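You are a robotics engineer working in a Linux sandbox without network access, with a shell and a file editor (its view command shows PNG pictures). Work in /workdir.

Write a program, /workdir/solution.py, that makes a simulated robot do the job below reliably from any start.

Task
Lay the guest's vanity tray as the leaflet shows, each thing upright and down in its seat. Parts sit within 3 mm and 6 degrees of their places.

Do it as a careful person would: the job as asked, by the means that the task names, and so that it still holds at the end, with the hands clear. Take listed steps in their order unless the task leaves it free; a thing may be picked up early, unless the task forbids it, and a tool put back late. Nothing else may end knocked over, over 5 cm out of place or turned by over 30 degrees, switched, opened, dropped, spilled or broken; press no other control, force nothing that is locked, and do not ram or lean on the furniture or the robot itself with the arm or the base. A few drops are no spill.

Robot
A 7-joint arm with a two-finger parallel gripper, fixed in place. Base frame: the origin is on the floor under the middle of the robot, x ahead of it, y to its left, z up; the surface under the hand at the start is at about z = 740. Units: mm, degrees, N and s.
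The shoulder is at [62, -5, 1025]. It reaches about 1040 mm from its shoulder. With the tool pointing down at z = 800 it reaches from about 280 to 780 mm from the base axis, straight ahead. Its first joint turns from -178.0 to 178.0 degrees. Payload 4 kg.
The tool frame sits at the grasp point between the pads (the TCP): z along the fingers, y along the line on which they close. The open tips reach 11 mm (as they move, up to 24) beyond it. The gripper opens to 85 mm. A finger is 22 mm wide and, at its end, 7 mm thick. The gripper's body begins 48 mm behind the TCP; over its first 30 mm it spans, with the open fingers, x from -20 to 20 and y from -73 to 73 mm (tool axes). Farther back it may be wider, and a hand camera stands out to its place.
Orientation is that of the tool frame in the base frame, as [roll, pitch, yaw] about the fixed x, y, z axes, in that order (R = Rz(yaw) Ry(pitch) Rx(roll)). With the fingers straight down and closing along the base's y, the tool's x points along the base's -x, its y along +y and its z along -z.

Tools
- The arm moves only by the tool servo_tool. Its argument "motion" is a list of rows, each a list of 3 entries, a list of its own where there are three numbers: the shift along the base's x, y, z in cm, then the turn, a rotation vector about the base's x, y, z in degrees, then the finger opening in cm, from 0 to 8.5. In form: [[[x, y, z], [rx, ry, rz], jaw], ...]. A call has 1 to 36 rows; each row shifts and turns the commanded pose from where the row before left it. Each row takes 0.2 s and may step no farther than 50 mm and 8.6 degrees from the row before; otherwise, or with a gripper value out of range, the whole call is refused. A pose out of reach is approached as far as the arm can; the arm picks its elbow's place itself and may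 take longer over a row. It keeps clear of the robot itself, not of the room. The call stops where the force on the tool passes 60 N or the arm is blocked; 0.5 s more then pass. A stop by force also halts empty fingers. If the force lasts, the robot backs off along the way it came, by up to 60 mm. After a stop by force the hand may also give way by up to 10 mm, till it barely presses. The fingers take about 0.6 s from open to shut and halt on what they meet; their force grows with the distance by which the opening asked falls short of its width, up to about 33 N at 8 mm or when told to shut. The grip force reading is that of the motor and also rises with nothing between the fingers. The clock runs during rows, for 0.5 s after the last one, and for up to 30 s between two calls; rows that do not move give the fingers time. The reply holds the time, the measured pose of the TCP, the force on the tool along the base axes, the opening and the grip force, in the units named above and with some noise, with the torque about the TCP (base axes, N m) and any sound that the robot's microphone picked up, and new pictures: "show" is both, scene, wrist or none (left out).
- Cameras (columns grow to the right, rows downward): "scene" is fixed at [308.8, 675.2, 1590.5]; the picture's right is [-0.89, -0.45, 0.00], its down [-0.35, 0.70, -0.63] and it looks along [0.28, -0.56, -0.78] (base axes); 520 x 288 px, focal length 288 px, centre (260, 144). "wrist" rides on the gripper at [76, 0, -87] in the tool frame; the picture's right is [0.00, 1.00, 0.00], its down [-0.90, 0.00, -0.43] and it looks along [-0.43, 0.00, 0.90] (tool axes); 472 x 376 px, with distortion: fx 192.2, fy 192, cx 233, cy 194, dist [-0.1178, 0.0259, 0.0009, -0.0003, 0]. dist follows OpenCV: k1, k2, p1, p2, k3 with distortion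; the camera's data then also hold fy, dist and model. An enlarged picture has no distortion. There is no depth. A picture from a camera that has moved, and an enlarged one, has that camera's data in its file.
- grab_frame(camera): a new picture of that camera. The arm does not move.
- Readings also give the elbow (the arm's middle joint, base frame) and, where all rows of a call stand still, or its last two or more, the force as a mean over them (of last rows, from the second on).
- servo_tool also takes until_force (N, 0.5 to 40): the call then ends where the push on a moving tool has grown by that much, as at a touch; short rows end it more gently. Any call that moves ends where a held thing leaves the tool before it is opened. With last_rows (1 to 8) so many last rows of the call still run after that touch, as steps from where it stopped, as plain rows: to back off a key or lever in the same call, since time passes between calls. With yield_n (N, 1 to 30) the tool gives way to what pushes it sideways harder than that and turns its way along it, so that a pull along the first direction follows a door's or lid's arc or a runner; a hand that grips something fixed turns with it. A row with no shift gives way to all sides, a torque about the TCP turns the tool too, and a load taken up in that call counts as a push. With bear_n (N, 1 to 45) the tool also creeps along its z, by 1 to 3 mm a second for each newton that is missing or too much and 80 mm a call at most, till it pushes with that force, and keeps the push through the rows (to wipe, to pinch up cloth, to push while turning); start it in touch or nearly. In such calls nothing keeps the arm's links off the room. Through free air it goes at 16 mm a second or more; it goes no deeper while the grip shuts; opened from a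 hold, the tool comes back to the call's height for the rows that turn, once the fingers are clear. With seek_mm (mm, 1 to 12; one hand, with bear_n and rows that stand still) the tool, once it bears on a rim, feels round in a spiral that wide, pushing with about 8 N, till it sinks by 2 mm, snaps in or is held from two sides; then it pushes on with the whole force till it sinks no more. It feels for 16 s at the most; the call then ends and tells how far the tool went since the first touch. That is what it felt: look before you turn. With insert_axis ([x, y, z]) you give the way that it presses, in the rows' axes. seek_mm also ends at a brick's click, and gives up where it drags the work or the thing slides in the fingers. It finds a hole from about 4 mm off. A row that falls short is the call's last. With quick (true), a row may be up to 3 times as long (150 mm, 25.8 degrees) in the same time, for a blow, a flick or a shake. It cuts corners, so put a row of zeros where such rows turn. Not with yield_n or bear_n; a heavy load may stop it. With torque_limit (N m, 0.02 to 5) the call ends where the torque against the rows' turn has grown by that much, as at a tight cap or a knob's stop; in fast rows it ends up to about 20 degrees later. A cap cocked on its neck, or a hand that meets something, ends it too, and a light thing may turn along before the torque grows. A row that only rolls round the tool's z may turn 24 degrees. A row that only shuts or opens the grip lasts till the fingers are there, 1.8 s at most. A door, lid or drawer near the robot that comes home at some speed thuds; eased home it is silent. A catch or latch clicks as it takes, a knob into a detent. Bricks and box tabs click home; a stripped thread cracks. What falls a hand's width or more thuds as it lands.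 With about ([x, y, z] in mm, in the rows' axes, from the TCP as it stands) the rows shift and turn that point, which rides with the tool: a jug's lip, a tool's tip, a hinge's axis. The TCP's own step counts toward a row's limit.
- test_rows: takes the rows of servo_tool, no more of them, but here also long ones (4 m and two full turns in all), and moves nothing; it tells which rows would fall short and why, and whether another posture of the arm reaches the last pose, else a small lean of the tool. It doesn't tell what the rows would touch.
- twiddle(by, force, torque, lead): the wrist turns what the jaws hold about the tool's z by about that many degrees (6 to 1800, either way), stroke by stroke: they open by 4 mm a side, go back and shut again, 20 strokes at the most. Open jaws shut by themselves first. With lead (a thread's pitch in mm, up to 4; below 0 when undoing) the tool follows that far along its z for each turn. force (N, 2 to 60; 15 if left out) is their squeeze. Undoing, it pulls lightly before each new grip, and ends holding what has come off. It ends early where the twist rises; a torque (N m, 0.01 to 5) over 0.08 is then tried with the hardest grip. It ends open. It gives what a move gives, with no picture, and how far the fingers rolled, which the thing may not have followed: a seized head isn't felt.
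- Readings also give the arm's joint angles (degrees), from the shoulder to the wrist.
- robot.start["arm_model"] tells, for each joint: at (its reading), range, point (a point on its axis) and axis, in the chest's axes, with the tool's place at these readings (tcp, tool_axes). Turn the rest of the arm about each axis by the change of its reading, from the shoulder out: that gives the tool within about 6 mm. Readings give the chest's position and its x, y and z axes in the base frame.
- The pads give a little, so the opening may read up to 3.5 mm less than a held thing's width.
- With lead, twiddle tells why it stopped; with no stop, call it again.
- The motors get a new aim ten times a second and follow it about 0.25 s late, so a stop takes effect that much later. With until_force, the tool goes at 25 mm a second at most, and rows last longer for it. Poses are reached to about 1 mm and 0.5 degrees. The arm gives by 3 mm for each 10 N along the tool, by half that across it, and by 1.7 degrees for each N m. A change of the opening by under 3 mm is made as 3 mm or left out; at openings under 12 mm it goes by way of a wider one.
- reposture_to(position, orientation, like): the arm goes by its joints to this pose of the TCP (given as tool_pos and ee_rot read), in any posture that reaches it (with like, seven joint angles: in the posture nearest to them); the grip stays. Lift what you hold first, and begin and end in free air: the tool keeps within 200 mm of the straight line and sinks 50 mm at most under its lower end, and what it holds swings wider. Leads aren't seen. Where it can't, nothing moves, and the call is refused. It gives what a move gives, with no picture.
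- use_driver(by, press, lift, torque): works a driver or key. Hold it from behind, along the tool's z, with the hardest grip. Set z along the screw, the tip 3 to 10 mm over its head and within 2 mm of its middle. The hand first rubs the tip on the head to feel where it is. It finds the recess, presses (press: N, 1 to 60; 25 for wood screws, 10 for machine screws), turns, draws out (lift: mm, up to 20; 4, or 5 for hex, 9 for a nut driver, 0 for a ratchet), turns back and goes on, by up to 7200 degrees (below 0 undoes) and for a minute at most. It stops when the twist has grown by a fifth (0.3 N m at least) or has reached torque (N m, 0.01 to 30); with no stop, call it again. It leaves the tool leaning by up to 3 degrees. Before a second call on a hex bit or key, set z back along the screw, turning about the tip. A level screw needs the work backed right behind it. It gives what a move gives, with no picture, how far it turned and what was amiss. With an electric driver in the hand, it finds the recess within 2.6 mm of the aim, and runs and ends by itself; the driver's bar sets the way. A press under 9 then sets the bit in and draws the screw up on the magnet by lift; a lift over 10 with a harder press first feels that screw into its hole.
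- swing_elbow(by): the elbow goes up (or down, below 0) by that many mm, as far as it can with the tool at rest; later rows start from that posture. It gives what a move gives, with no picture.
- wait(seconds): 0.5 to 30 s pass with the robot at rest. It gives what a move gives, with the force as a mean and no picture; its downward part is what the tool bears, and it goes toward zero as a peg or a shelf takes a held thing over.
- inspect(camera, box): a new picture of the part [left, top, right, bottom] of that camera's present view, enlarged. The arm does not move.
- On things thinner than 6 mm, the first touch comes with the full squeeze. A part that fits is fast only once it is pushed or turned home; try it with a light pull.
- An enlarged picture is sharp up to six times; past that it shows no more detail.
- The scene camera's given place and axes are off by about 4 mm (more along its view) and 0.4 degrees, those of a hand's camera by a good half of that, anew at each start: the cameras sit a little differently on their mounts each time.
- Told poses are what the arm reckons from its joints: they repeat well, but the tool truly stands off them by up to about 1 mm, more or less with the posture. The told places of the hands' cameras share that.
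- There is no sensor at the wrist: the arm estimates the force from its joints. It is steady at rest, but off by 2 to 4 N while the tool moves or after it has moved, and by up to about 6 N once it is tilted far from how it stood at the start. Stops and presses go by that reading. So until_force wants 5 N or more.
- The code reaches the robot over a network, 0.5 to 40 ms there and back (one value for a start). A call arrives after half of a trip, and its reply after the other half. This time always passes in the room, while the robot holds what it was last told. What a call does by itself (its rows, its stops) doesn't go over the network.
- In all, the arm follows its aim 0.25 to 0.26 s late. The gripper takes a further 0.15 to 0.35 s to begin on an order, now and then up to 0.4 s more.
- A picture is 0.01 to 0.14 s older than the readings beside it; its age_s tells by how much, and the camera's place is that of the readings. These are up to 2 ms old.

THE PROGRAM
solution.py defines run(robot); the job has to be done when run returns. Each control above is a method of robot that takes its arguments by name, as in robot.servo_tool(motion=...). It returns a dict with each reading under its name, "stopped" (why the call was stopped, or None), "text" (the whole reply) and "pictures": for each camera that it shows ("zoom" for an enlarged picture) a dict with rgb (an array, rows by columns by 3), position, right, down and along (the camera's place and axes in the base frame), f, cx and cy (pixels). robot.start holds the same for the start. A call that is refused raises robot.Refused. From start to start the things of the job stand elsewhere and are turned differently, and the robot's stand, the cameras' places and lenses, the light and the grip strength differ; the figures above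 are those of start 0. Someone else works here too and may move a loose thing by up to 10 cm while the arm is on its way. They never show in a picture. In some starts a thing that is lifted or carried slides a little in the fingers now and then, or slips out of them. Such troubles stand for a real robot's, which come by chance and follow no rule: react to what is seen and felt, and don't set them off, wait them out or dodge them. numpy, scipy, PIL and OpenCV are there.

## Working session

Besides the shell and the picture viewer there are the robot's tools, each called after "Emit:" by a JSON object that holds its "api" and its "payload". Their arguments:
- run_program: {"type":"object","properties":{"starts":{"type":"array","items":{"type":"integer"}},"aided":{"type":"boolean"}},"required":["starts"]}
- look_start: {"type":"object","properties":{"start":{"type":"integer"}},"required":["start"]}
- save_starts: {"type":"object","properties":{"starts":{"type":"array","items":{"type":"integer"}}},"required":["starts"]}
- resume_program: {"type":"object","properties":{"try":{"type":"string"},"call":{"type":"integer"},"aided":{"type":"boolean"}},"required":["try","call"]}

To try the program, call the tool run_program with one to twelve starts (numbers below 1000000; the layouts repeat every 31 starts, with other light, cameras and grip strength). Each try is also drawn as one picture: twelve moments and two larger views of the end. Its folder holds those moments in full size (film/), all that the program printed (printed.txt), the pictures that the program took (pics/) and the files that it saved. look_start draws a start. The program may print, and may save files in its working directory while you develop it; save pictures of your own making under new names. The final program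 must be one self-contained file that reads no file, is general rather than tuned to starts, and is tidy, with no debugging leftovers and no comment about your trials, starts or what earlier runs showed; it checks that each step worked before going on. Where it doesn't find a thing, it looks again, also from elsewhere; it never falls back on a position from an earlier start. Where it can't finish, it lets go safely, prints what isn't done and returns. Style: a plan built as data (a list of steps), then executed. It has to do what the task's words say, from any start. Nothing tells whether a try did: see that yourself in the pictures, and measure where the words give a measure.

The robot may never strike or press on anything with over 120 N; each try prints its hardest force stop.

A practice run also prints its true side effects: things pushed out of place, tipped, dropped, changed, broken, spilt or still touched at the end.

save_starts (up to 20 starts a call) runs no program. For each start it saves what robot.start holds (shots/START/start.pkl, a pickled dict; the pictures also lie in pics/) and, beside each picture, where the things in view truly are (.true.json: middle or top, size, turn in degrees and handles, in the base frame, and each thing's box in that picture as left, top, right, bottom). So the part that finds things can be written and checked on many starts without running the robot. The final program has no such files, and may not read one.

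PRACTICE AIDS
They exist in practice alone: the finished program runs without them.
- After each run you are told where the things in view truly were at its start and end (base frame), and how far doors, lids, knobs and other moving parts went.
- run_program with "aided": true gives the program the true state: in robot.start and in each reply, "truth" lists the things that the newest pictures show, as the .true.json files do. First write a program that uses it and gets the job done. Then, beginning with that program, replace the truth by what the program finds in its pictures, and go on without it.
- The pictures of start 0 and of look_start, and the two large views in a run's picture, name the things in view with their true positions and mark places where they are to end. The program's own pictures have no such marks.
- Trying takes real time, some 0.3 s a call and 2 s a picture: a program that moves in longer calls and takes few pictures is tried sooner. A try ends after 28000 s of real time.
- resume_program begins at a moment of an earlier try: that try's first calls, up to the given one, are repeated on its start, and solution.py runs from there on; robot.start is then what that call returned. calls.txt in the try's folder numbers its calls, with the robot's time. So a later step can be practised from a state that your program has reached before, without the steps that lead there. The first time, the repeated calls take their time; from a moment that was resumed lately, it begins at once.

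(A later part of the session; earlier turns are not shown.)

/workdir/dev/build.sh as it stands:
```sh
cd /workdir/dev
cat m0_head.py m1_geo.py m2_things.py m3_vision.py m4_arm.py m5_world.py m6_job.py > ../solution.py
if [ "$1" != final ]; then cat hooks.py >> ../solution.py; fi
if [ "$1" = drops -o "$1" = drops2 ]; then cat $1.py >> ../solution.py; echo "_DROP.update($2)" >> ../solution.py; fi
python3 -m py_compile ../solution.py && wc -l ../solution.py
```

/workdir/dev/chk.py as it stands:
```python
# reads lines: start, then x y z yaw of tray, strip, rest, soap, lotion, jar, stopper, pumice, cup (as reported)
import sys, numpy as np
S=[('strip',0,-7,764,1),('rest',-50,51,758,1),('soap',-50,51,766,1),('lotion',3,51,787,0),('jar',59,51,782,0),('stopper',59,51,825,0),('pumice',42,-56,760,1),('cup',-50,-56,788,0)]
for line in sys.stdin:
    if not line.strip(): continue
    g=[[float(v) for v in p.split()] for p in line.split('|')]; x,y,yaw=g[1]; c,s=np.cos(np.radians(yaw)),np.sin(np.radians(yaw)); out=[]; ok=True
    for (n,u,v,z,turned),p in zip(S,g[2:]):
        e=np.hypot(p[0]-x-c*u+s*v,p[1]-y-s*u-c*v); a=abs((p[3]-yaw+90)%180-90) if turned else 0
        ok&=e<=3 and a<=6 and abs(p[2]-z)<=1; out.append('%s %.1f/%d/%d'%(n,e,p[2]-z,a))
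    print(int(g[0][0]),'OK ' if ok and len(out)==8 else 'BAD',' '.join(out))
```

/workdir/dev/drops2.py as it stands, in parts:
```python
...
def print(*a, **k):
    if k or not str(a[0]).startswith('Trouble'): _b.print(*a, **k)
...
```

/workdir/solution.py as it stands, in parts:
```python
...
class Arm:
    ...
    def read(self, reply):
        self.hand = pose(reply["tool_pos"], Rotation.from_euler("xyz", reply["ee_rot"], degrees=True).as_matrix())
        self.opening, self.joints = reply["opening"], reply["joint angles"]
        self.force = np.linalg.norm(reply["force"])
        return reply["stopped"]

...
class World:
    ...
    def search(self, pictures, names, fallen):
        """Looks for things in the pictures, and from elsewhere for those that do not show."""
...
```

```bash
cd /workdir/dev; sed -n 330,620p m6_job.py
```

```text
            self.world.tried += 10 * [target[:3, 3]]
            raise
        arm.press(goal, 6)
        if arm.opening < THIN:
            self.let_sink(goal)
        self.let_go()
        self.world.vague.add(self.part)

    def free_hand(self):
        """Gets rid of what the fingers hold without dropping it, and lifts the hand."""
        arm = self.arm
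        if arm.held is not None:
            arm.withdraw()
            grip = inverse(arm.held)
            lean = np.degrees(np.arctan2(grip[2, 0], -grip[2, 2])) if abs(grip[2, 1]) < 0.7 else 0
            target = resting_place(self.world, self.part, grip, arm.opening, {lean: 0, lean + 90: 45, lean - 90: 45})[1]
            if target is None:
                arm.glide(shifted(arm.aim, (TABLE_Z - arm.aim[2, 3]) * UP), 5, until_force=8)
                self.let_go()
                self.world.vague.add(self.part)
            else:
                self.set_down(target)
        elif arm.hand[2, 3] < TRAVEL_Z - 20:
            arm.grip(max(arm.opening + 10, arm.jaw))
        arm.withdraw()
        arm.jaw = 85.0

    def tip_over(self, step):
        """Changes from a thin part's edges to its faces: the fingers point upward, and it falls onto the lower one."""
        arm, by_edges = self.arm, self.arm.held
        outward, axes = flat(0, 0, 0, bearing(arm.hand)), tool_axes(-90 if by_edges[1, 2] * by_edges[2, 2] > 0 else 90)
        hanging = outward @ pose((560, 0, 1020), axes)
        arm.rise_to(TRAVEL_Z, 15)
        arm.go(hanging, 28, within_mm=10)
        arm.go(outward @ pose((780, 0, 1100), turn(0, -115, 0) @ axes), 15, within_mm=10)
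        arm.held = None
        arm.grip(arm.opening + 8)
        arm.grip(0)
        if arm.opening > step.width / 2:
            arm.held = inverse(pose(tip_reach(step.width) * UP, tool_axes(0))) if arm.opening < THIN else by_edges
        arm.go(hanging, 15, within_mm=10)

    def measure_held(self, picture, taken):
        """Measures how the part sits in the fingers: as it was taken, slid down, or slid and turned."""
        name, hand = self.part, self.arm.hand
        guesses = [(0, (1.2, 0.6, 0.6, 0, 0, 0.3), 0), (4, (3, 0.6, 5, 0, 0, 0.3), 0.03), (8, (4, 1, 6, 1, 6, 1), 0.15)]
        if self.arm.opening < THIN:
            guesses = [(0, (0, 0.6, 0, 0, 0, 0.5), 0)]
        fits = [(fit_edges([picture], name, shifted(hand @ taken, -slid * UP), spread, self.world.places, hand), doubt)
                for slid, spread, doubt in guesses]
        fit = max(fits, key=lambda pair: pair[0].score - pair[1])[0]
        if fit.quality < 0.4:
            raise Mishap(f"the {name} does not show in the fingers")
        self.arm.held = inverse(hand) @ fit.pose

    def aim(self, step, taken):
        """Measures the held part and the tray in one picture; gives the hand's pose that seats the part."""
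        arm, world, thing = self.arm, self.world, THINGS[step.part]
        both = [carry(place, thing.hull) for place in (arm.hand @ arm.held, world.seat_of(step))]
        picture = world.look_at(np.vstack(both), 40)
        self.measure_held(picture, taken)
        world.places[step.part] = arm.hand @ arm.held
        there = world.measure(picture, TRAY, 2) or world.measure(picture, TRAY, 6)
        yaw = yaw_of(inverse(world.seat_of(step)) @ world.places.pop(step.part))
        if not there or world.is_tray_creeping():
            raise Mishap("the tray does not stay in its place")
        return world.seat_of(step, np.round(yaw / thing.period) * thing.period if thing.period else yaw) @ inverse(arm.held)

    def line_up(self, step, taken):
        """Hovers just over the seat till the held part is in line with it; gives the hand's pose that seats the part."""
        arm, goal = self.arm, self.aim(step, taken)
        for _ in range(3):
            arm.glide(shifted(goal, (step.depth + (10 if step.width < THIN else 5)) * UP), 5, until_force=10)
            goal = self.aim(step, taken)
            if arm.miss(shifted(goal, (arm.hand - goal)[2, 3] * UP)) < 1.2:
                break
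        return goal

    def put(self, step, grasp):
        """Brings the held part over its seat, lines it up, and lowers it till it is down."""
        arm, taken = self.arm, self.arm.held
        self.carry_over(grasp.target @ inverse(taken), step.depth + 14)
        for attempt in range(4):
            goal = self.line_up(step, taken)
            tips = tip_points(goal, arm.opening)
            spare = min((rise for rise in np.arange(0, 9, 0.5) if self.world.room(tips + rise * UP).min() > 1), default=9)
            if spare:
                arm.glide(shifted(goal, spare * UP), 2.5, until_force=8)
            else:
                arm.press(goal, 8)
            if (arm.hand - goal)[2, 3] > spare + 2:
                goal = self.aim(step, taken)
                short = (arm.hand - goal)[2, 3] - spare
                if 2 < short < step.depth - 2:
                    arm.press(shifted(arm.aim, -short * UP), 15)
                elif short > 2 and attempt:
                    arm.feel_in(10)
            short = (arm.hand - goal)[2, 3] - spare
            if short < (step.depth - 3 if step.width < THIN or step.tight or attempt == 3 else 2.2):
                if spare > 2:
                    self.let_sink(goal)
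                return
            arm.rise_to(goal[2, 3] + step.depth + 8, 5)
        raise Mishap(f"the {step.part} does not go into its seat")

    def let_sink(self, goal):
        """Lets a part drop the last bit between the fingers, and squares it with a second pinch."""
        arm = self.arm
        seat, width, arm.held = goal @ arm.held, arm.opening, None
        arm.grip(width + 6)
        arm.grip(width - 3)
        arm.held = inverse(arm.hand) @ seat

    def tamp(self, step, point, force):
        """Presses with the shut finger tips on a point of a part, given from the middle of its seat."""
        arm, seat = self.arm, self.world.seat_of(step)
        goal = pointing_at(seat[:3, 3] + point)
        clear = seat[2, 3] + THINGS[step.part].height + tip_reach(0) + 15
        arm.grip(0)
        arm.go(at_height(goal, clear), 15)
        arm.glide(shifted(goal, 2 * UP), 4, until_force=10)
        arm.bear_down(goal, force)
        arm.rise_to(clear)
        arm.jaw = 85.0

    def press_home(self, step):
        """Presses a tight part home by its knob, and again while it stands high: on its high side if it is cocked."""
        world, thing = self.world, THINGS[step.part]
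        brim, place = thing.solids[1], world.seat_of(step)
        for _ in range(4):
            if tilt_of(place) < 2.5:
                self.tamp(step, thing.height * UP, 40)
            else:
                self.tamp(step, brim.z1 * UP - brim.outline * unit(place[:3, 2] * [1, 1, 0]), 25)
            place = world.fit_freely(world.review([step]), step).pose
            if step.part not in world.places or not 1.3 < world.rise_of(step, place) < step.depth:
                break
        self.pressed.add(step.part)

    def wants_pressing(self, step):
        """Whether a tight part sits in the mouth of its seat, and has not been pressed home yet."""
        world, name = self.world, step.part
        return (step.tight and name not in self.pressed and name in world.places and world.has_seat(step)
                and world.rise_of(step, world.places[name]) < step.depth)

    def is_done(self, step):
        return step.part in self.world.laid and not self.wants_pressing(step)

    def agenda(self):
        """The steps left to do. Those whose parts are astray come first, and take turns."""
        def urgency(step):
            return self.world.is_astray(step.part) * (1 + self.tries[step.part] + 2 * (step.part == self.part))
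        return sorted((step for step in PLAN if not self.is_done(step)), key=urgency, reverse=True)

    def may_be_seated(self, step):
        """Whether the part stands upright, the steps before it are done, and no other part is astray."""
        return (self.world.stands(step.part) and all(map(self.is_done, PLAN[:PLAN.index(step)]))
                and not any(self.world.is_astray(name) for name in STEPS if name != step.part))

    def centre(self, step, released):
        """While a part sits off the middle of a roomy seat, pinches it, slides it there, and looks again."""
        arm, world = self.arm, self.world
        for _ in range(3):
            seat = world.seat_of(step)
            off = (world.places.get(step.part, seat) - seat)[:3, 3]
            if step.play < 2 or abs(off[2]) > 1 or not 1.2 < np.linalg.norm(off) < 5:
                return
            arm.jaw = step.width + 10
            arm.go(at_height(released, TRAVEL_Z))
            arm.go(shifted(released, 20 * UP), 20)
            if arm.glide(released, 5, until_force=8) and arm.miss(released) > 3:
                raise Mishap(f"the fingers met something on the way to the {step.part}")
            arm.grip(step.width - 3)
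            arm.glide(shifted(arm.aim, -off), until_force=8)
            released = arm.aim
            arm.grip(step.width + 10)
            arm.rise_to(released[2, 3] + 25, 12)
            arm.jaw = 85.0
            world.review([step])

    def slide_clear(self, name):
        """Draws a part that lies on its face into the open, with the shut finger tips on it; tells whether it could."""
        arm, world = self.arm, self.world
        world.forget_touches()
        slide = way_out(world, name, world.clutter_round(name))
        if slide is None:
            return False
        world.slides.append(slide)
        start, end = map(pointing_at, np.cumsum(slide, 0))
        arm.jaw = 0.0
        arm.go(at_height(start, TRAVEL_Z))
        arm.go(shifted(start, 10 * UP), 20, until_force=10)
        world.vague.add(name)
        arm.drag(start, end, 8)
        world.places[name] = shifted(world.places[name], (arm.hand - start)[:3, 3] * [1, 1, 0])
        arm.withdraw()
        arm.jaw = 85.0
        return True

    def move_aside(self, name):
        """Works a part toward standing upright on a free spot; tells whether there is room to take it."""
        world = self.world
        if name in world.vague:
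            world.trace(name)
        on_its_face = STEPS[name].width < THIN and abs(world.places[name][2, 1]) > 0.64
        grasp = grasp_by_edges(world, name, world.places[name])[1] if on_its_face else grasp_for_table(world, name)
        if on_its_face and (grasp is None or name in world.ledges):
            return self.slide_clear(name)
        if grasp and self.approach(name, grasp):
            self.take(name, grasp)
            if grasp.target is None:
                self.tip_over(STEPS[name])
                self.free_hand()
            else:
                self.set_down(grasp.target)
        elif grasp:
            world.vague.add(name)
        return grasp is not None

    def fetch(self, step):
        """Takes a part to its seat and checks it there, or first stands it up or makes room for it."""
        world, name, due = self.world, step.part, self.may_be_seated(step)
        grasp = grasp_for_seat(world, step) if due else None
        if grasp is None:
            crowders = crowders_of(world, step) if due else []
            if not any(map(self.move_aside, [*crowders, name, *world.neighbours(name, world.places[name])])):
                world.vague.add(name)
                world.forget_touches()
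                raise Mishap(f"there is no room to take the {name}")
        elif self.approach(name, grasp):
            self.take(name, grasp)
            self.put(step, grasp)
            released = self.arm.aim
            self.let_go()
            world.laid[name] = inverse(world.places[TRAY]) @ world.places[name]
            if not self.wants_pressing(step):
                world.review([step])
                self.centre(step, released)

    def lay(self, step):
        """Works on a step till it is done, or till its part stands ready and another step has to come first."""
        world, name = self.world, step.part
        self.tries[name] -= 1
        for _ in range(16):
            if name not in world.places:
                raise Mishap(f"the {name} does not show")
            if name in world.vague:
                world.trace(name)
                world.accept(step)
            elif self.wants_pressing(step):
                self.press_home(step)
            else:
                self.fetch(step)
            if self.is_done(step) or (not world.is_astray(name) and self.agenda()[0] is not step):
                return
        raise Mishap(f"the {name} could not be seated")

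    def attempt(self, action, *arguments):
        """Runs an action, and tells whether it went without a mishap."""
        try:
            action(*arguments)
        except (Mishap, self.arm.robot.Refused, LookupError, ValueError, cv2.error) as mishap:
            print(f"Trouble: {mishap}.")
            return False
        return True

    def afresh(self, action):
        """Runs an action with the hand free, a few times if need be; tells whether it worked."""
        return any(self.attempt(self.free_hand) and self.attempt(action) for _ in range(5))


def run(robot):
    job = Job(robot)
    world = job.world
    ready = job.afresh(world.survey)
    while ready:
        agenda = job.agenda()
        if agenda and job.tries[agenda[0].part] and not world.is_tray_creeping():
            worked = job.attempt(job.lay, agenda[0])
        elif job.unchecked:
            job.unchecked = False
            worked = job.attempt(world.review, [step for step in PLAN if step.part in world.laid])
        else:
            break
        ready = worked or job.afresh(world.take_stock)
    job.afresh(job.arm.park)
    undone = [step.part for step in PLAN if not job.is_done(step)]
    print(f"Not laid: {', '.join(undone)}." if undone else "The tray is laid.")
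```

```bash
cd /workdir/dev; bash build.sh final; mkdir -p old/c12; cp m[0-6]_*.py old/c12/; cp ../solution.py old/c12/final.py; md5sum ../solution.py; awk 'length>128' ../solution.py | wc -l; python3 -m pyflakes ../solution.py 2>&1 | head; python3 - <<'E'
import ast,re
s=open('/workdir/solution.py').read(); t=ast.parse(s)
names=[n.name for n in ast.walk(t) if isinstance(n,(ast.FunctionDef,ast.ClassDef))]+[x.id for n in t.body if isinstance(n,ast.Assign) for g in n.targets for x in ast.walk(g) if isinstance(x,ast.Name)]
print([n for n in names if len(re.findall(r'\b'+n+r'\b',s))<2])
print([l for l in s.splitlines() if re.search(r'open\(|truth|pickle|imwrite|trial|earlier run|debug',l)])
E
```

```text
1944 ../solution.py
128912585b2f6ac4f67e55c99cc5d6b3  ../solution.py
0
python3.13: No module named pyflakes
[]
[]
```

Emit:
{"api": "run_program", "payload": {"starts": [203,204,205,206,207,208,209,210,211,212,213,214]}}

```text
start 203: the program ran to its end; ended at 372 s after 203 calls; force stops 0; side effects: none; picture: runs/069_start203/film.png
truly, at the start (base frame, mm): vanity tray middle [635.0, 120.0, 751.0], turned -90.0 degrees; divider strip middle [581.0, 295.0, 762.0], turned 178.0 degrees; soap rest middle [523.0, 386.0, 756.0], turned -92.0 degrees; guest soap middle [643.0, 383.0, 760.0], turned -92.0 degrees; lotion miniature middle [638.0, -104.0, 785.0], turned -70.0 degrees; cotton jar middle [749.0, -164.0, 780.0], turned -70.0 degrees; jar stopper middle [665.0, -194.0, 759.0], turned -70.0 degrees; pumice stone middle [580.0, -164.0, 758.0], turned -70.0 degrees; rinsing cup middle [718.0, -76.0, 786.0], turned -70.0 degrees; jar parts tray middle [663.0, -145.0, 746.0], turned -70.0 degrees
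truly, at the end (base frame, mm): vanity tray middle [636.0, 120.0, 751.0], turned -90.0 degrees; divider strip middle [629.0, 119.0, 764.0], turned -90.0 degrees; soap rest middle [687.0, 170.0, 758.0], turned -90.0 degrees; guest soap middle [688.0, 170.0, 766.0], turned -89.0 degrees; lotion miniature middle [687.0, 118.0, 787.0], turned -56.0 degrees; cotton jar middle [688.0, 62.0, 782.0], turned 4.0 degrees; jar stopper middle [688.0, 61.0, 825.0], turned -55.0 degrees; pumice stone middle [581.0, 78.0, 760.0], turned 90.0 degrees; rinsing cup middle [580.0, 170.0, 788.0], turned -56.0 degrees; jar parts tray middle [663.0, -145.0, 746.0], turned -70.0 degrees; soap parts tray middle [582.0, 350.0, 748.0], turned -92.0 degrees
The tray is laid.

start 204: the program ran to its end; ended at 608 s after 305 calls; force stops 0; side effects: none; picture: runs/069_start204/film.png
truly, at the start (base frame, mm): vanity tray middle [649.0, 85.0, 751.0], turned -81.0 degrees; divider strip middle [629.0, 317.0, 762.0], turned -166.0 degrees; soap rest middle [549.0, 389.0, 756.0], turned -76.0 degrees; guest soap middle [665.0, 419.0, 760.0], turned -76.0 degrees; lotion miniature middle [649.0, -129.0, 785.0], turned -84.0 degrees; cotton jar middle [744.0, -213.0, 780.0], turned -84.0 degrees; jar stopper middle [655.0, -223.0, 759.0], turned -84.0 degrees; pumice stone middle [579.0, -174.0, 758.0], turned -84.0 degrees; rinsing cup middle [734.0, -119.0, 786.0], turned -84.0 degrees; jar parts tray middle [665.0, -174.0, 746.0], turned -84.0 degrees
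truly, at the end (base frame, mm): vanity tray middle [650.0, 85.0, 751.0], turned -81.0 degrees; divider strip middle [643.0, 85.0, 764.0], turned 99.0 degrees; soap rest middle [692.0, 143.0, 758.0], turned -81.0 degrees; guest soap middle [692.0, 142.0, 766.0], turned -81.0 degrees; lotion miniature middle [702.0, 90.0, 787.0], turned -60.0 degrees; cotton jar middle [710.0, 35.0, 782.0], turned -1.0 degrees; jar stopper middle [710.0, 36.0, 825.0], turned -61.0 degrees; pumice stone middle [602.0, 35.0, 760.0], turned -81.0 degrees; rinsing cup middle [587.0, 126.0, 788.0], turned 174.0 degrees; jar parts tray middle [665.0, -174.0, 746.0], turned -84.0 degrees; soap parts tray middle [615.0, 370.0, 748.0], turned -76.0 degrees
Trouble: the part slipped out of the fingers.
The tray is laid.

start 205: the program ran to its end; ended at 382 s after 223 calls; force stops 0; side effects: none; picture: runs/069_start205/film.png
truly, at the start (base frame, mm): vanity tray middle [647.0, 138.0, 751.0], turned -97.0 degrees; divider strip middle [651.0, 356.0, 762.0], turned -171.0 degrees; soap rest middle [579.0, 436.0, 756.0], turned -81.0 degrees; guest soap middle [697.0, 454.0, 760.0], turned -81.0 degrees; lotion miniature middle [644.0, -126.0, 785.0], turned -104.0 degrees; cotton jar middle [703.0, -238.0, 780.0], turned -104.0 degrees; jar stopper middle [615.0, -215.0, 759.0], turned -104.0 degrees; pumice stone middle [562.0, -143.0, 758.0], turned -104.0 degrees; rinsing cup middle [726.0, -147.0, 786.0], turned -104.0 degrees; jar parts tray middle [642.0, -174.0, 746.0], turned -104.0 degrees
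truly, at the end (base frame, mm): vanity tray middle [649.0, 139.0, 751.0], turned -97.0 degrees; divider strip middle [642.0, 140.0, 764.0], turned -97.0 degrees; soap rest middle [705.0, 182.0, 758.0], turned -97.0 degrees; guest soap middle [705.0, 181.0, 766.0], turned -97.0 degrees; lotion miniature middle [700.0, 130.0, 787.0], turned -96.0 degrees; cotton jar middle [693.0, 74.0, 782.0], turned -7.0 degrees; jar stopper middle [694.0, 74.0, 825.0], turned -82.0 degrees; pumice stone middle [589.0, 104.0, 760.0], turned 83.0 degrees; rinsing cup middle [600.0, 194.0, 788.0], turned -67.0 degrees; soap parts tray middle [643.0, 411.0, 748.0], turned -81.0 degrees
The tray is laid.

start 206: the program ran to its end; ended at 368 s after 214 calls; force stops 0; side effects: none; picture: runs/069_start206/film.png
truly, at the start (base frame, mm): vanity tray middle [569.0, 196.0, 751.0], turned -88.0 degrees; divider strip middle [504.0, 453.0, 762.0], turned 155.0 degrees; soap rest middle [488.0, 560.0, 756.0], turned -115.0 degrees; guest soap middle [597.0, 510.0, 760.0], turned -115.0 degrees; lotion miniature middle [540.0, 16.0, 785.0], turned -88.0 degrees; cotton jar middle [628.0, -75.0, 780.0], turned -88.0 degrees; jar stopper middle [538.0, -78.0, 759.0], turned -88.0 degrees; pumice stone middle [466.0, -24.0, 758.0], turned -88.0 degrees; rinsing cup middle [625.0, 19.0, 786.0], turned -88.0 degrees; jar parts tray middle [552.0, -31.0, 746.0], turned -88.0 degrees
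truly, at the end (base frame, mm): vanity tray middle [571.0, 197.0, 751.0], turned -88.0 degrees; divider strip middle [564.0, 196.0, 764.0], turned -88.0 degrees; soap rest middle [621.0, 249.0, 758.0], turned -88.0 degrees; guest soap middle [620.0, 249.0, 766.0], turned -87.0 degrees; lotion miniature middle [623.0, 195.0, 787.0], turned -85.0 degrees; cotton jar middle [625.0, 140.0, 782.0], turned 4.0 degrees; jar stopper middle [625.0, 141.0, 825.0], turned -100.0 degrees; pumice stone middle [516.0, 153.0, 760.0], turned 92.0 degrees; rinsing cup middle [513.0, 245.0, 788.0], turned -56.0 degrees; jar parts tray middle [552.0, -31.0, 746.0], turned -88.0 degrees; soap parts tray middle [527.0, 503.0, 748.0], turned -115.0 degrees
The tray is laid.

start 207: the program ran to its end; ended at 475 s after 268 calls; force stops 0; side effects: none; picture: runs/069_start207/film.png
truly, at the start (base frame, mm): vanity tray middle [639.0, 226.0, 751.0], turned -92.0 degrees; divider strip middle [644.0, 421.0, 762.0], turned -171.0 degrees; soap rest middle [571.0, 501.0, 756.0], turned -81.0 degrees; guest soap middle [690.0, 519.0, 760.0], turned -81.0 degrees; lotion miniature middle [639.0, 12.0, 785.0], turned -86.0 degrees; cotton jar middle [730.0, -76.0, 780.0], turned -86.0 degrees; jar stopper middle [640.0, -83.0, 759.0], turned -86.0 degrees; pumice stone middle [567.0, -31.0, 758.0], turned -86.0 degrees; rinsing cup middle [724.0, 18.0, 786.0], turned -86.0 degrees; jar parts tray middle [652.0, -35.0, 746.0], turned -86.0 degrees
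truly, at the end (base frame, mm): vanity tray middle [639.0, 226.0, 751.0], turned -92.0 degrees; divider strip middle [632.0, 227.0, 764.0], turned -92.0 degrees; soap rest middle [692.0, 275.0, 758.0], turned -92.0 degrees; guest soap middle [692.0, 275.0, 766.0], turned -92.0 degrees; lotion miniature middle [691.0, 221.0, 787.0], turned -88.0 degrees; cotton jar middle [689.0, 166.0, 782.0], turned -13.0 degrees; jar stopper middle [689.0, 166.0, 825.0], turned -58.0 degrees; pumice stone middle [582.0, 187.0, 760.0], turned 88.0 degrees; rinsing cup middle [586.0, 278.0, 788.0], turned -58.0 degrees; jar parts tray middle [652.0, -35.0, 746.0], turned -86.0 degrees
Trouble: the part slipped out of the fingers.
Trouble: the guest soap is gone from its place.
The tray is laid.

start 208: the program ran to its end; ended at 385 s after 224 calls; force stops 0; side effects: none; picture: runs/069_start208/film.png
truly, at the start (base frame, mm): vanity tray middle [609.0, 87.0, 751.0], turned -91.0 degrees; divider strip middle [530.0, 312.0, 762.0], turned -175.0 degrees; soap rest middle [463.0, 396.0, 756.0], turned -85.0 degrees; guest soap middle [582.0, 407.0, 760.0], turned -85.0 degrees; lotion miniature middle [574.0, -132.0, 785.0], turned -75.0 degrees; cotton jar middle [680.0, -201.0, 780.0], turned -75.0 degrees; jar stopper middle [593.0, -224.0, 759.0], turned -75.0 degrees; pumice stone middle [511.0, -187.0, 758.0], turned -75.0 degrees; rinsing cup middle [656.0, -110.0, 786.0], turned -75.0 degrees; jar parts tray middle [596.0, -174.0, 746.0], turned -75.0 degrees
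truly, at the end (base frame, mm): vanity tray middle [611.0, 87.0, 751.0], turned -91.0 degrees; divider strip middle [604.0, 88.0, 764.0], turned -91.0 degrees; soap rest middle [663.0, 136.0, 758.0], turned -91.0 degrees; guest soap middle [664.0, 136.0, 766.0], turned -91.0 degrees; lotion miniature middle [663.0, 84.0, 787.0], turned -62.0 degrees; cotton jar middle [661.0, 28.0, 782.0], turned -2.0 degrees; jar stopper middle [662.0, 28.0, 825.0], turned -47.0 degrees; pumice stone middle [555.0, 47.0, 760.0], turned 89.0 degrees; rinsing cup middle [557.0, 138.0, 788.0], turned -46.0 degrees; jar parts tray middle [596.0, -174.0, 746.0], turned -75.0 degrees; soap parts tray middle [526.0, 367.0, 748.0], turned -85.0 degrees
The tray is laid.

start 209: the program ran to its end; ended at 358 s after 206 calls; force stops 0; side effects: none; picture: runs/069_start209/film.png
truly, at the start (base frame, mm): vanity tray middle [618.0, 199.0, 751.0], turned -94.0 degrees; divider strip middle [571.0, 390.0, 762.0], turned 179.0 degrees; soap rest middle [512.0, 481.0, 756.0], turned -91.0 degrees; guest soap middle [632.0, 480.0, 760.0], turned -91.0 degrees; lotion miniature middle [606.0, -79.0, 785.0], turned -101.0 degrees; cotton jar middle [671.0, -188.0, 780.0], turned -101.0 degrees; jar stopper middle [583.0, -170.0, 759.0], turned -101.0 degrees; pumice stone middle [525.0, -101.0, 758.0], turned -101.0 degrees; rinsing cup middle [689.0, -96.0, 786.0], turned -101.0 degrees; jar parts tray middle [607.0, -127.0, 746.0], turned -101.0 degrees
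truly, at the end (base frame, mm): vanity tray middle [618.0, 199.0, 751.0], turned -94.0 degrees; divider strip middle [612.0, 199.0, 764.0], turned -94.0 degrees; soap rest middle [673.0, 246.0, 758.0], turned -94.0 degrees; guest soap middle [672.0, 246.0, 766.0], turned -94.0 degrees; lotion miniature middle [670.0, 193.0, 787.0], turned -90.0 degrees; cotton jar middle [666.0, 137.0, 782.0], turned -1.0 degrees; jar stopper middle [666.0, 137.0, 825.0], turned -74.0 degrees; pumice stone middle [559.0, 161.0, 760.0], turned 86.0 degrees; rinsing cup middle [566.0, 253.0, 788.0], turned -52.0 degrees; jar parts tray middle [607.0, -127.0, 746.0], turned -101.0 degrees; soap parts tray middle [571.0, 445.0, 748.0], turned -91.0 degrees
The tray is laid.

start 210: the program ran to its end; ended at 349 s after 205 calls; force stops 0; side effects: none; picture: runs/069_start210/film.png
truly, at the start (base frame, mm): vanity tray middle [649.0, 202.0, 751.0], turned -88.0 degrees; divider strip middle [603.0, 394.0, 762.0], turned -168.0 degrees; soap rest middle [525.0, 470.0, 756.0], turned -78.0 degrees; guest soap middle [643.0, 495.0, 760.0], turned -78.0 degrees; lotion miniature middle [653.0, -64.0, 785.0], turned -83.0 degrees; cotton jar middle [749.0, -147.0, 780.0], turned -83.0 degrees; jar stopper middle [660.0, -158.0, 759.0], turned -83.0 degrees; pumice stone middle [583.0, -110.0, 758.0], turned -83.0 degrees; rinsing cup middle [737.0, -54.0, 786.0], turned -83.0 degrees; jar parts tray middle [669.0, -110.0, 746.0], turned -83.0 degrees
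truly, at the end (base frame, mm): vanity tray middle [650.0, 202.0, 751.0], turned -88.0 degrees; divider strip middle [643.0, 202.0, 764.0], turned -87.0 degrees; soap rest middle [699.0, 254.0, 758.0], turned -88.0 degrees; guest soap middle [699.0, 253.0, 766.0], turned -88.0 degrees; lotion miniature middle [702.0, 202.0, 787.0], turned -81.0 degrees; cotton jar middle [704.0, 145.0, 782.0], turned -5.0 degrees; jar stopper middle [704.0, 145.0, 825.0], turned -51.0 degrees; pumice stone middle [596.0, 158.0, 760.0], turned 93.0 degrees; rinsing cup middle [592.0, 250.0, 788.0], turned -51.0 degrees; soap parts tray middle [591.0, 448.0, 748.0], turned -78.0 degrees
The tray is laid.

start 211: the program ran to its end; ended at 609 s after 303 calls; force stops 0; side effects: none; picture: runs/069_start211/film.png
truly, at the start (base frame, mm): vanity tray middle [716.0, 61.0, 751.0], turned -88.0 degrees; divider strip middle [713.0, 272.0, 762.0], turned -164.0 degrees; soap rest middle [630.0, 341.0, 756.0], turned -74.0 degrees; guest soap middle [746.0, 375.0, 760.0], turned -74.0 degrees; lotion miniature middle [675.0, -188.0, 785.0], turned -87.0 degrees; cotton jar middle [765.0, -277.0, 780.0], turned -87.0 degrees; jar stopper middle [675.0, -282.0, 759.0], turned -87.0 degrees; pumice stone middle [602.0, -229.0, 758.0], turned -87.0 degrees; rinsing cup middle [760.0, -183.0, 786.0], turned -87.0 degrees
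truly, at the end (base frame, mm): vanity tray middle [718.0, 61.0, 751.0], turned -88.0 degrees; divider strip middle [711.0, 61.0, 764.0], turned -88.0 degrees; soap rest middle [766.0, 113.0, 758.0], turned -87.0 degrees; guest soap middle [766.0, 113.0, 766.0], turned -87.0 degrees; lotion miniature middle [770.0, 60.0, 787.0], turned -69.0 degrees; cotton jar middle [772.0, 4.0, 782.0], turned 5.0 degrees; jar stopper middle [772.0, 4.0, 825.0], turned -58.0 degrees; pumice stone middle [663.0, 17.0, 760.0], turned -87.0 degrees; rinsing cup middle [660.0, 109.0, 788.0], turned -118.0 degrees; soap parts tray middle [698.0, 325.0, 748.0], turned -74.0 degrees
Trouble: the part slipped out of the fingers.
The tray is laid.

start 212: the program ran to its end; ended at 357 s after 199 calls; force stops 0; side effects: none; picture: runs/069_start212/film.png
truly, at the start (base frame, mm): vanity tray middle [670.0, 115.0, 751.0], turned -86.0 degrees; divider strip middle [606.0, 335.0, 762.0], turned -171.0 degrees; soap rest middle [532.0, 415.0, 756.0], turned -81.0 degrees; guest soap middle [651.0, 433.0, 760.0], turned -81.0 degrees; lotion miniature middle [655.0, -123.0, 785.0], turned -83.0 degrees; cotton jar middle [751.0, -206.0, 780.0], turned -83.0 degrees; jar stopper middle [661.0, -217.0, 759.0], turned -83.0 degrees; pumice stone middle [585.0, -169.0, 758.0], turned -83.0 degrees; rinsing cup middle [739.0, -113.0, 786.0], turned -83.0 degrees; soap parts tray middle [597.0, 389.0, 748.0], turned -81.0 degrees
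truly, at the end (base frame, mm): vanity tray middle [670.0, 116.0, 751.0], turned -86.0 degrees; divider strip middle [663.0, 116.0, 764.0], turned -86.0 degrees; soap rest middle [718.0, 170.0, 758.0], turned -86.0 degrees; guest soap middle [718.0, 169.0, 766.0], turned -86.0 degrees; lotion miniature middle [722.0, 117.0, 787.0], turned -64.0 degrees; cotton jar middle [726.0, 61.0, 782.0], turned -4.0 degrees; jar stopper middle [726.0, 61.0, 825.0], turned -64.0 degrees; pumice stone middle [618.0, 71.0, 760.0], turned 94.0 degrees; rinsing cup middle [611.0, 162.0, 788.0], turned -50.0 degrees; soap parts tray middle [597.0, 389.0, 748.0], turned -81.0 degrees; jar parts tray middle [670.0, -169.0, 746.0], turned -83.0 degrees
The tray is laid.

start 213: the program ran to its end; ended at 360 s after 202 calls; force stops 0; side effects: none; picture: runs/069_start213/film.png
truly, at the start (base frame, mm): vanity tray middle [587.0, 96.0, 751.0], turned -91.0 degrees; divider strip middle [604.0, 365.0, 762.0], turned -165.0 degrees; soap rest middle [523.0, 437.0, 756.0], turned -75.0 degrees; guest soap middle [638.0, 468.0, 760.0], turned -75.0 degrees; lotion miniature middle [623.0, -100.0, 785.0], turned -95.0 degrees; cotton jar middle [700.0, -201.0, 780.0], turned -95.0 degrees; jar stopper middle [610.0, -193.0, 759.0], turned -95.0 degrees; pumice stone middle [545.0, -130.0, 758.0], turned -95.0 degrees; rinsing cup middle [707.0, -107.0, 786.0], turned -95.0 degrees; jar parts tray middle [629.0, -147.0, 746.0], turned -95.0 degrees
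truly, at the end (base frame, mm): vanity tray middle [588.0, 96.0, 751.0], turned -91.0 degrees; divider strip middle [581.0, 96.0, 764.0], turned -91.0 degrees; soap rest middle [640.0, 145.0, 758.0], turned -91.0 degrees; guest soap middle [640.0, 145.0, 766.0], turned -91.0 degrees; lotion miniature middle [640.0, 92.0, 787.0], turned -80.0 degrees; cotton jar middle [639.0, 36.0, 782.0], turned -5.0 degrees; jar stopper middle [639.0, 36.0, 825.0], turned -81.0 degrees; pumice stone middle [531.0, 56.0, 760.0], turned 89.0 degrees; rinsing cup middle [533.0, 147.0, 788.0], turned -65.0 degrees; jar parts tray middle [629.0, -147.0, 746.0], turned -95.0 degrees
The tray is laid.

start 214: the program ran to its end; ended at 375 s after 216 calls; force stops 0; side effects: none; picture: runs/069_start214/film.png
truly, at the start (base frame, mm): vanity tray middle [709.0, 153.0, 751.0], turned -91.0 degrees; divider strip middle [649.0, 369.0, 762.0], turned 171.0 degrees; soap rest middle [604.0, 467.0, 756.0], turned -99.0 degrees; guest soap middle [722.0, 448.0, 760.0], turned -99.0 degrees; lotion miniature middle [682.0, -54.0, 785.0], turned -82.0 degrees; cotton jar middle [779.0, -136.0, 780.0], turned -82.0 degrees; jar stopper middle [689.0, -148.0, 759.0], turned -82.0 degrees; pumice stone middle [612.0, -101.0, 758.0], turned -82.0 degrees; rinsing cup middle [766.0, -43.0, 786.0], turned -82.0 degrees
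truly, at the end (base frame, mm): vanity tray middle [711.0, 154.0, 751.0], turned -91.0 degrees; divider strip middle [705.0, 155.0, 764.0], turned -91.0 degrees; soap rest middle [764.0, 202.0, 758.0], turned -91.0 degrees; guest soap middle [763.0, 201.0, 766.0], turned -91.0 degrees; lotion miniature middle [763.0, 149.0, 787.0], turned -83.0 degrees; cotton jar middle [762.0, 93.0, 782.0], turned -8.0 degrees; jar stopper middle [762.0, 93.0, 825.0], turned -54.0 degrees; pumice stone middle [655.0, 114.0, 760.0], turned 89.0 degrees; rinsing cup middle [657.0, 204.0, 788.0], turned -69.0 degrees; jar parts tray middle [698.0, -99.0, 746.0], turned -82.0 degrees
The tray is laid.
```

```bash
cd /workdir/dev; python3 chk.py <<'E'
203|636 120 -90|629 119 764 -90|687 170 758 -90|688 170 766 -89|687 118 787|688 62 782|688 61 825|581 78 760 90|580 170 788
204|650 85 -81|643 85 764 99|692 143 758 -81|692 142 766 -81|702 90 787|710 35 782|710 36 825|602 35 760 -81|587 126 788
205|649 139 -97|642 140 764 -97|705 182 758 -97|705 181 766 -97|700 130 787|693 74 782|694 74 825|589 104 760 83|600 194 788
206|571 197 -88|564 196 764 -88|621 249 758 -88|620 249 766 -87|623 195 787|625 140 782|625 141 825|516 153 760 92|513 245 788
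207|639 226 -92|632 227 764 -92|692 275 758 -92|692 275 766 -92|691 221 787|689 166 782|689 166 825|582 187 760 88|586 278 788
208|611 87 -91|604 88 764 -91|663 136 758 -91|664 136 766 -91|663 84 787|661 28 782|662 28 825|555 47 760 89|557 138 788
209|618 199 -94|612 199 764 -94|673 246 758 -94|672 246 766 -94|670 193 787|666 137 782|666 137 825|559 161 760 86|566 253 788
210|650 202 -88|643 202 764 -87|699 254 758 -88|699 253 766 -88|702 202 787|704 145 782|704 145 825|596 158 760 93|592 250 788
211|718 61 -88|711 61 764 -88|766 113 758 -87|766 113 766 -87|770 60 787|772 4 782|772 4 825|663 17 760 -87|660 109 788
212|670 116 -86|663 116 764 -86|718 170 758 -86|718 169 766 -86|722 117 787|726 61 782|726 61 825|618 71 760 94|611 162 788
213|588 96 -91|581 96 764 -91|640 145 758 -91|640 145 766 -91|640 92 787|639 36 782|639 36 825|531 56 760 89|533 147 788
214|711 154 -91|705 155 764 -91|764 202 758 -91|763 201 766 -91|763 149 787|762 93 782|762 93 825|655 114 760 89|657 204 788
E
ls ../runs/069_start204
```

```text
203 OK  strip 1.0/0/0 rest 0.0/0/0 soap 1.0/0/1 lotion 1.0/0/0 jar 1.4/0/0 stopper 1.0/0/0 pumice 1.0/0/0 cup 0.0/0/0
204 OK  strip 1.1/0/0 rest 0.8/0/0 soap 0.7/0/0 lotion 1.2/0/0 jar 0.5/0/0 stopper 1.4/0/0 pumice 0.8/0/0 cup 0.4/0/0
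205 OK  strip 0.2/0/0 rest 0.8/0/0 soap 1.6/0/0 lotion 0.8/0/0 jar 0.6/0/0 stopper 1.6/0/0 pumice 0.7/0/0 cup 1.5/0/0
206 OK  strip 0.8/0/0 rest 0.8/0/0 soap 0.3/0/1 lotion 1.2/0/0 jar 1.0/0/0 stopper 1.5/0/0 pumice 0.5/0/0 cup 0.3/0/0
207 OK  strip 0.8/0/0 rest 0.9/0/0 soap 0.9/0/0 lotion 1.2/0/0 jar 1.3/0/0 stopper 1.3/0/0 pumice 1.1/0/0 cup 1.2/0/0
208 OK  strip 0.9/0/0 rest 0.2/0/0 soap 1.1/0/0 lotion 1.4/0/0 jar 0.9/0/0 stopper 1.4/0/0 pumice 1.2/0/0 cup 1.1/0/0
209 OK  strip 1.1/0/0 rest 0.9/0/0 soap 0.8/0/0 lotion 1.4/0/0 jar 1.3/0/0 stopper 1.3/0/0 pumice 0.2/0/0 cup 0.4/0/0
210 OK  strip 0.2/0/1 rest 0.3/0/0 soap 0.8/0/0 lotion 1.5/0/0 jar 1.0/0/0 stopper 1.0/0/0 pumice 0.5/0/1 cup 0.3/0/0
211 OK  strip 0.2/0/0 rest 1.2/0/1 soap 1.2/0/1 lotion 1.0/0/0 jar 1.0/0/0 stopper 1.0/0/0 pumice 0.5/0/1 cup 0.3/0/0
212 OK  strip 0.5/0/0 rest 0.8/0/0 soap 0.8/0/0 lotion 1.0/0/0 jar 1.1/0/0 stopper 1.1/0/0 pumice 1.2/0/0 cup 0.4/0/0
213 OK  strip 0.1/0/0 rest 0.2/0/0 soap 0.2/0/0 lotion 1.1/0/0 jar 1.0/0/0 stopper 1.0/0/0 pumice 1.1/0/0 cup 0.1/0/0
214 OK  strip 1.3/0/0 rest 1.6/0/0 soap 2.1/0/0 lotion 1.5/0/0 jar 1.5/0/0 stopper 1.5/0/0 pumice 1.2/0/0 cup 1.5/0/0
calls.txt
film
film.png
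pics
printed.txt
solution.py
```

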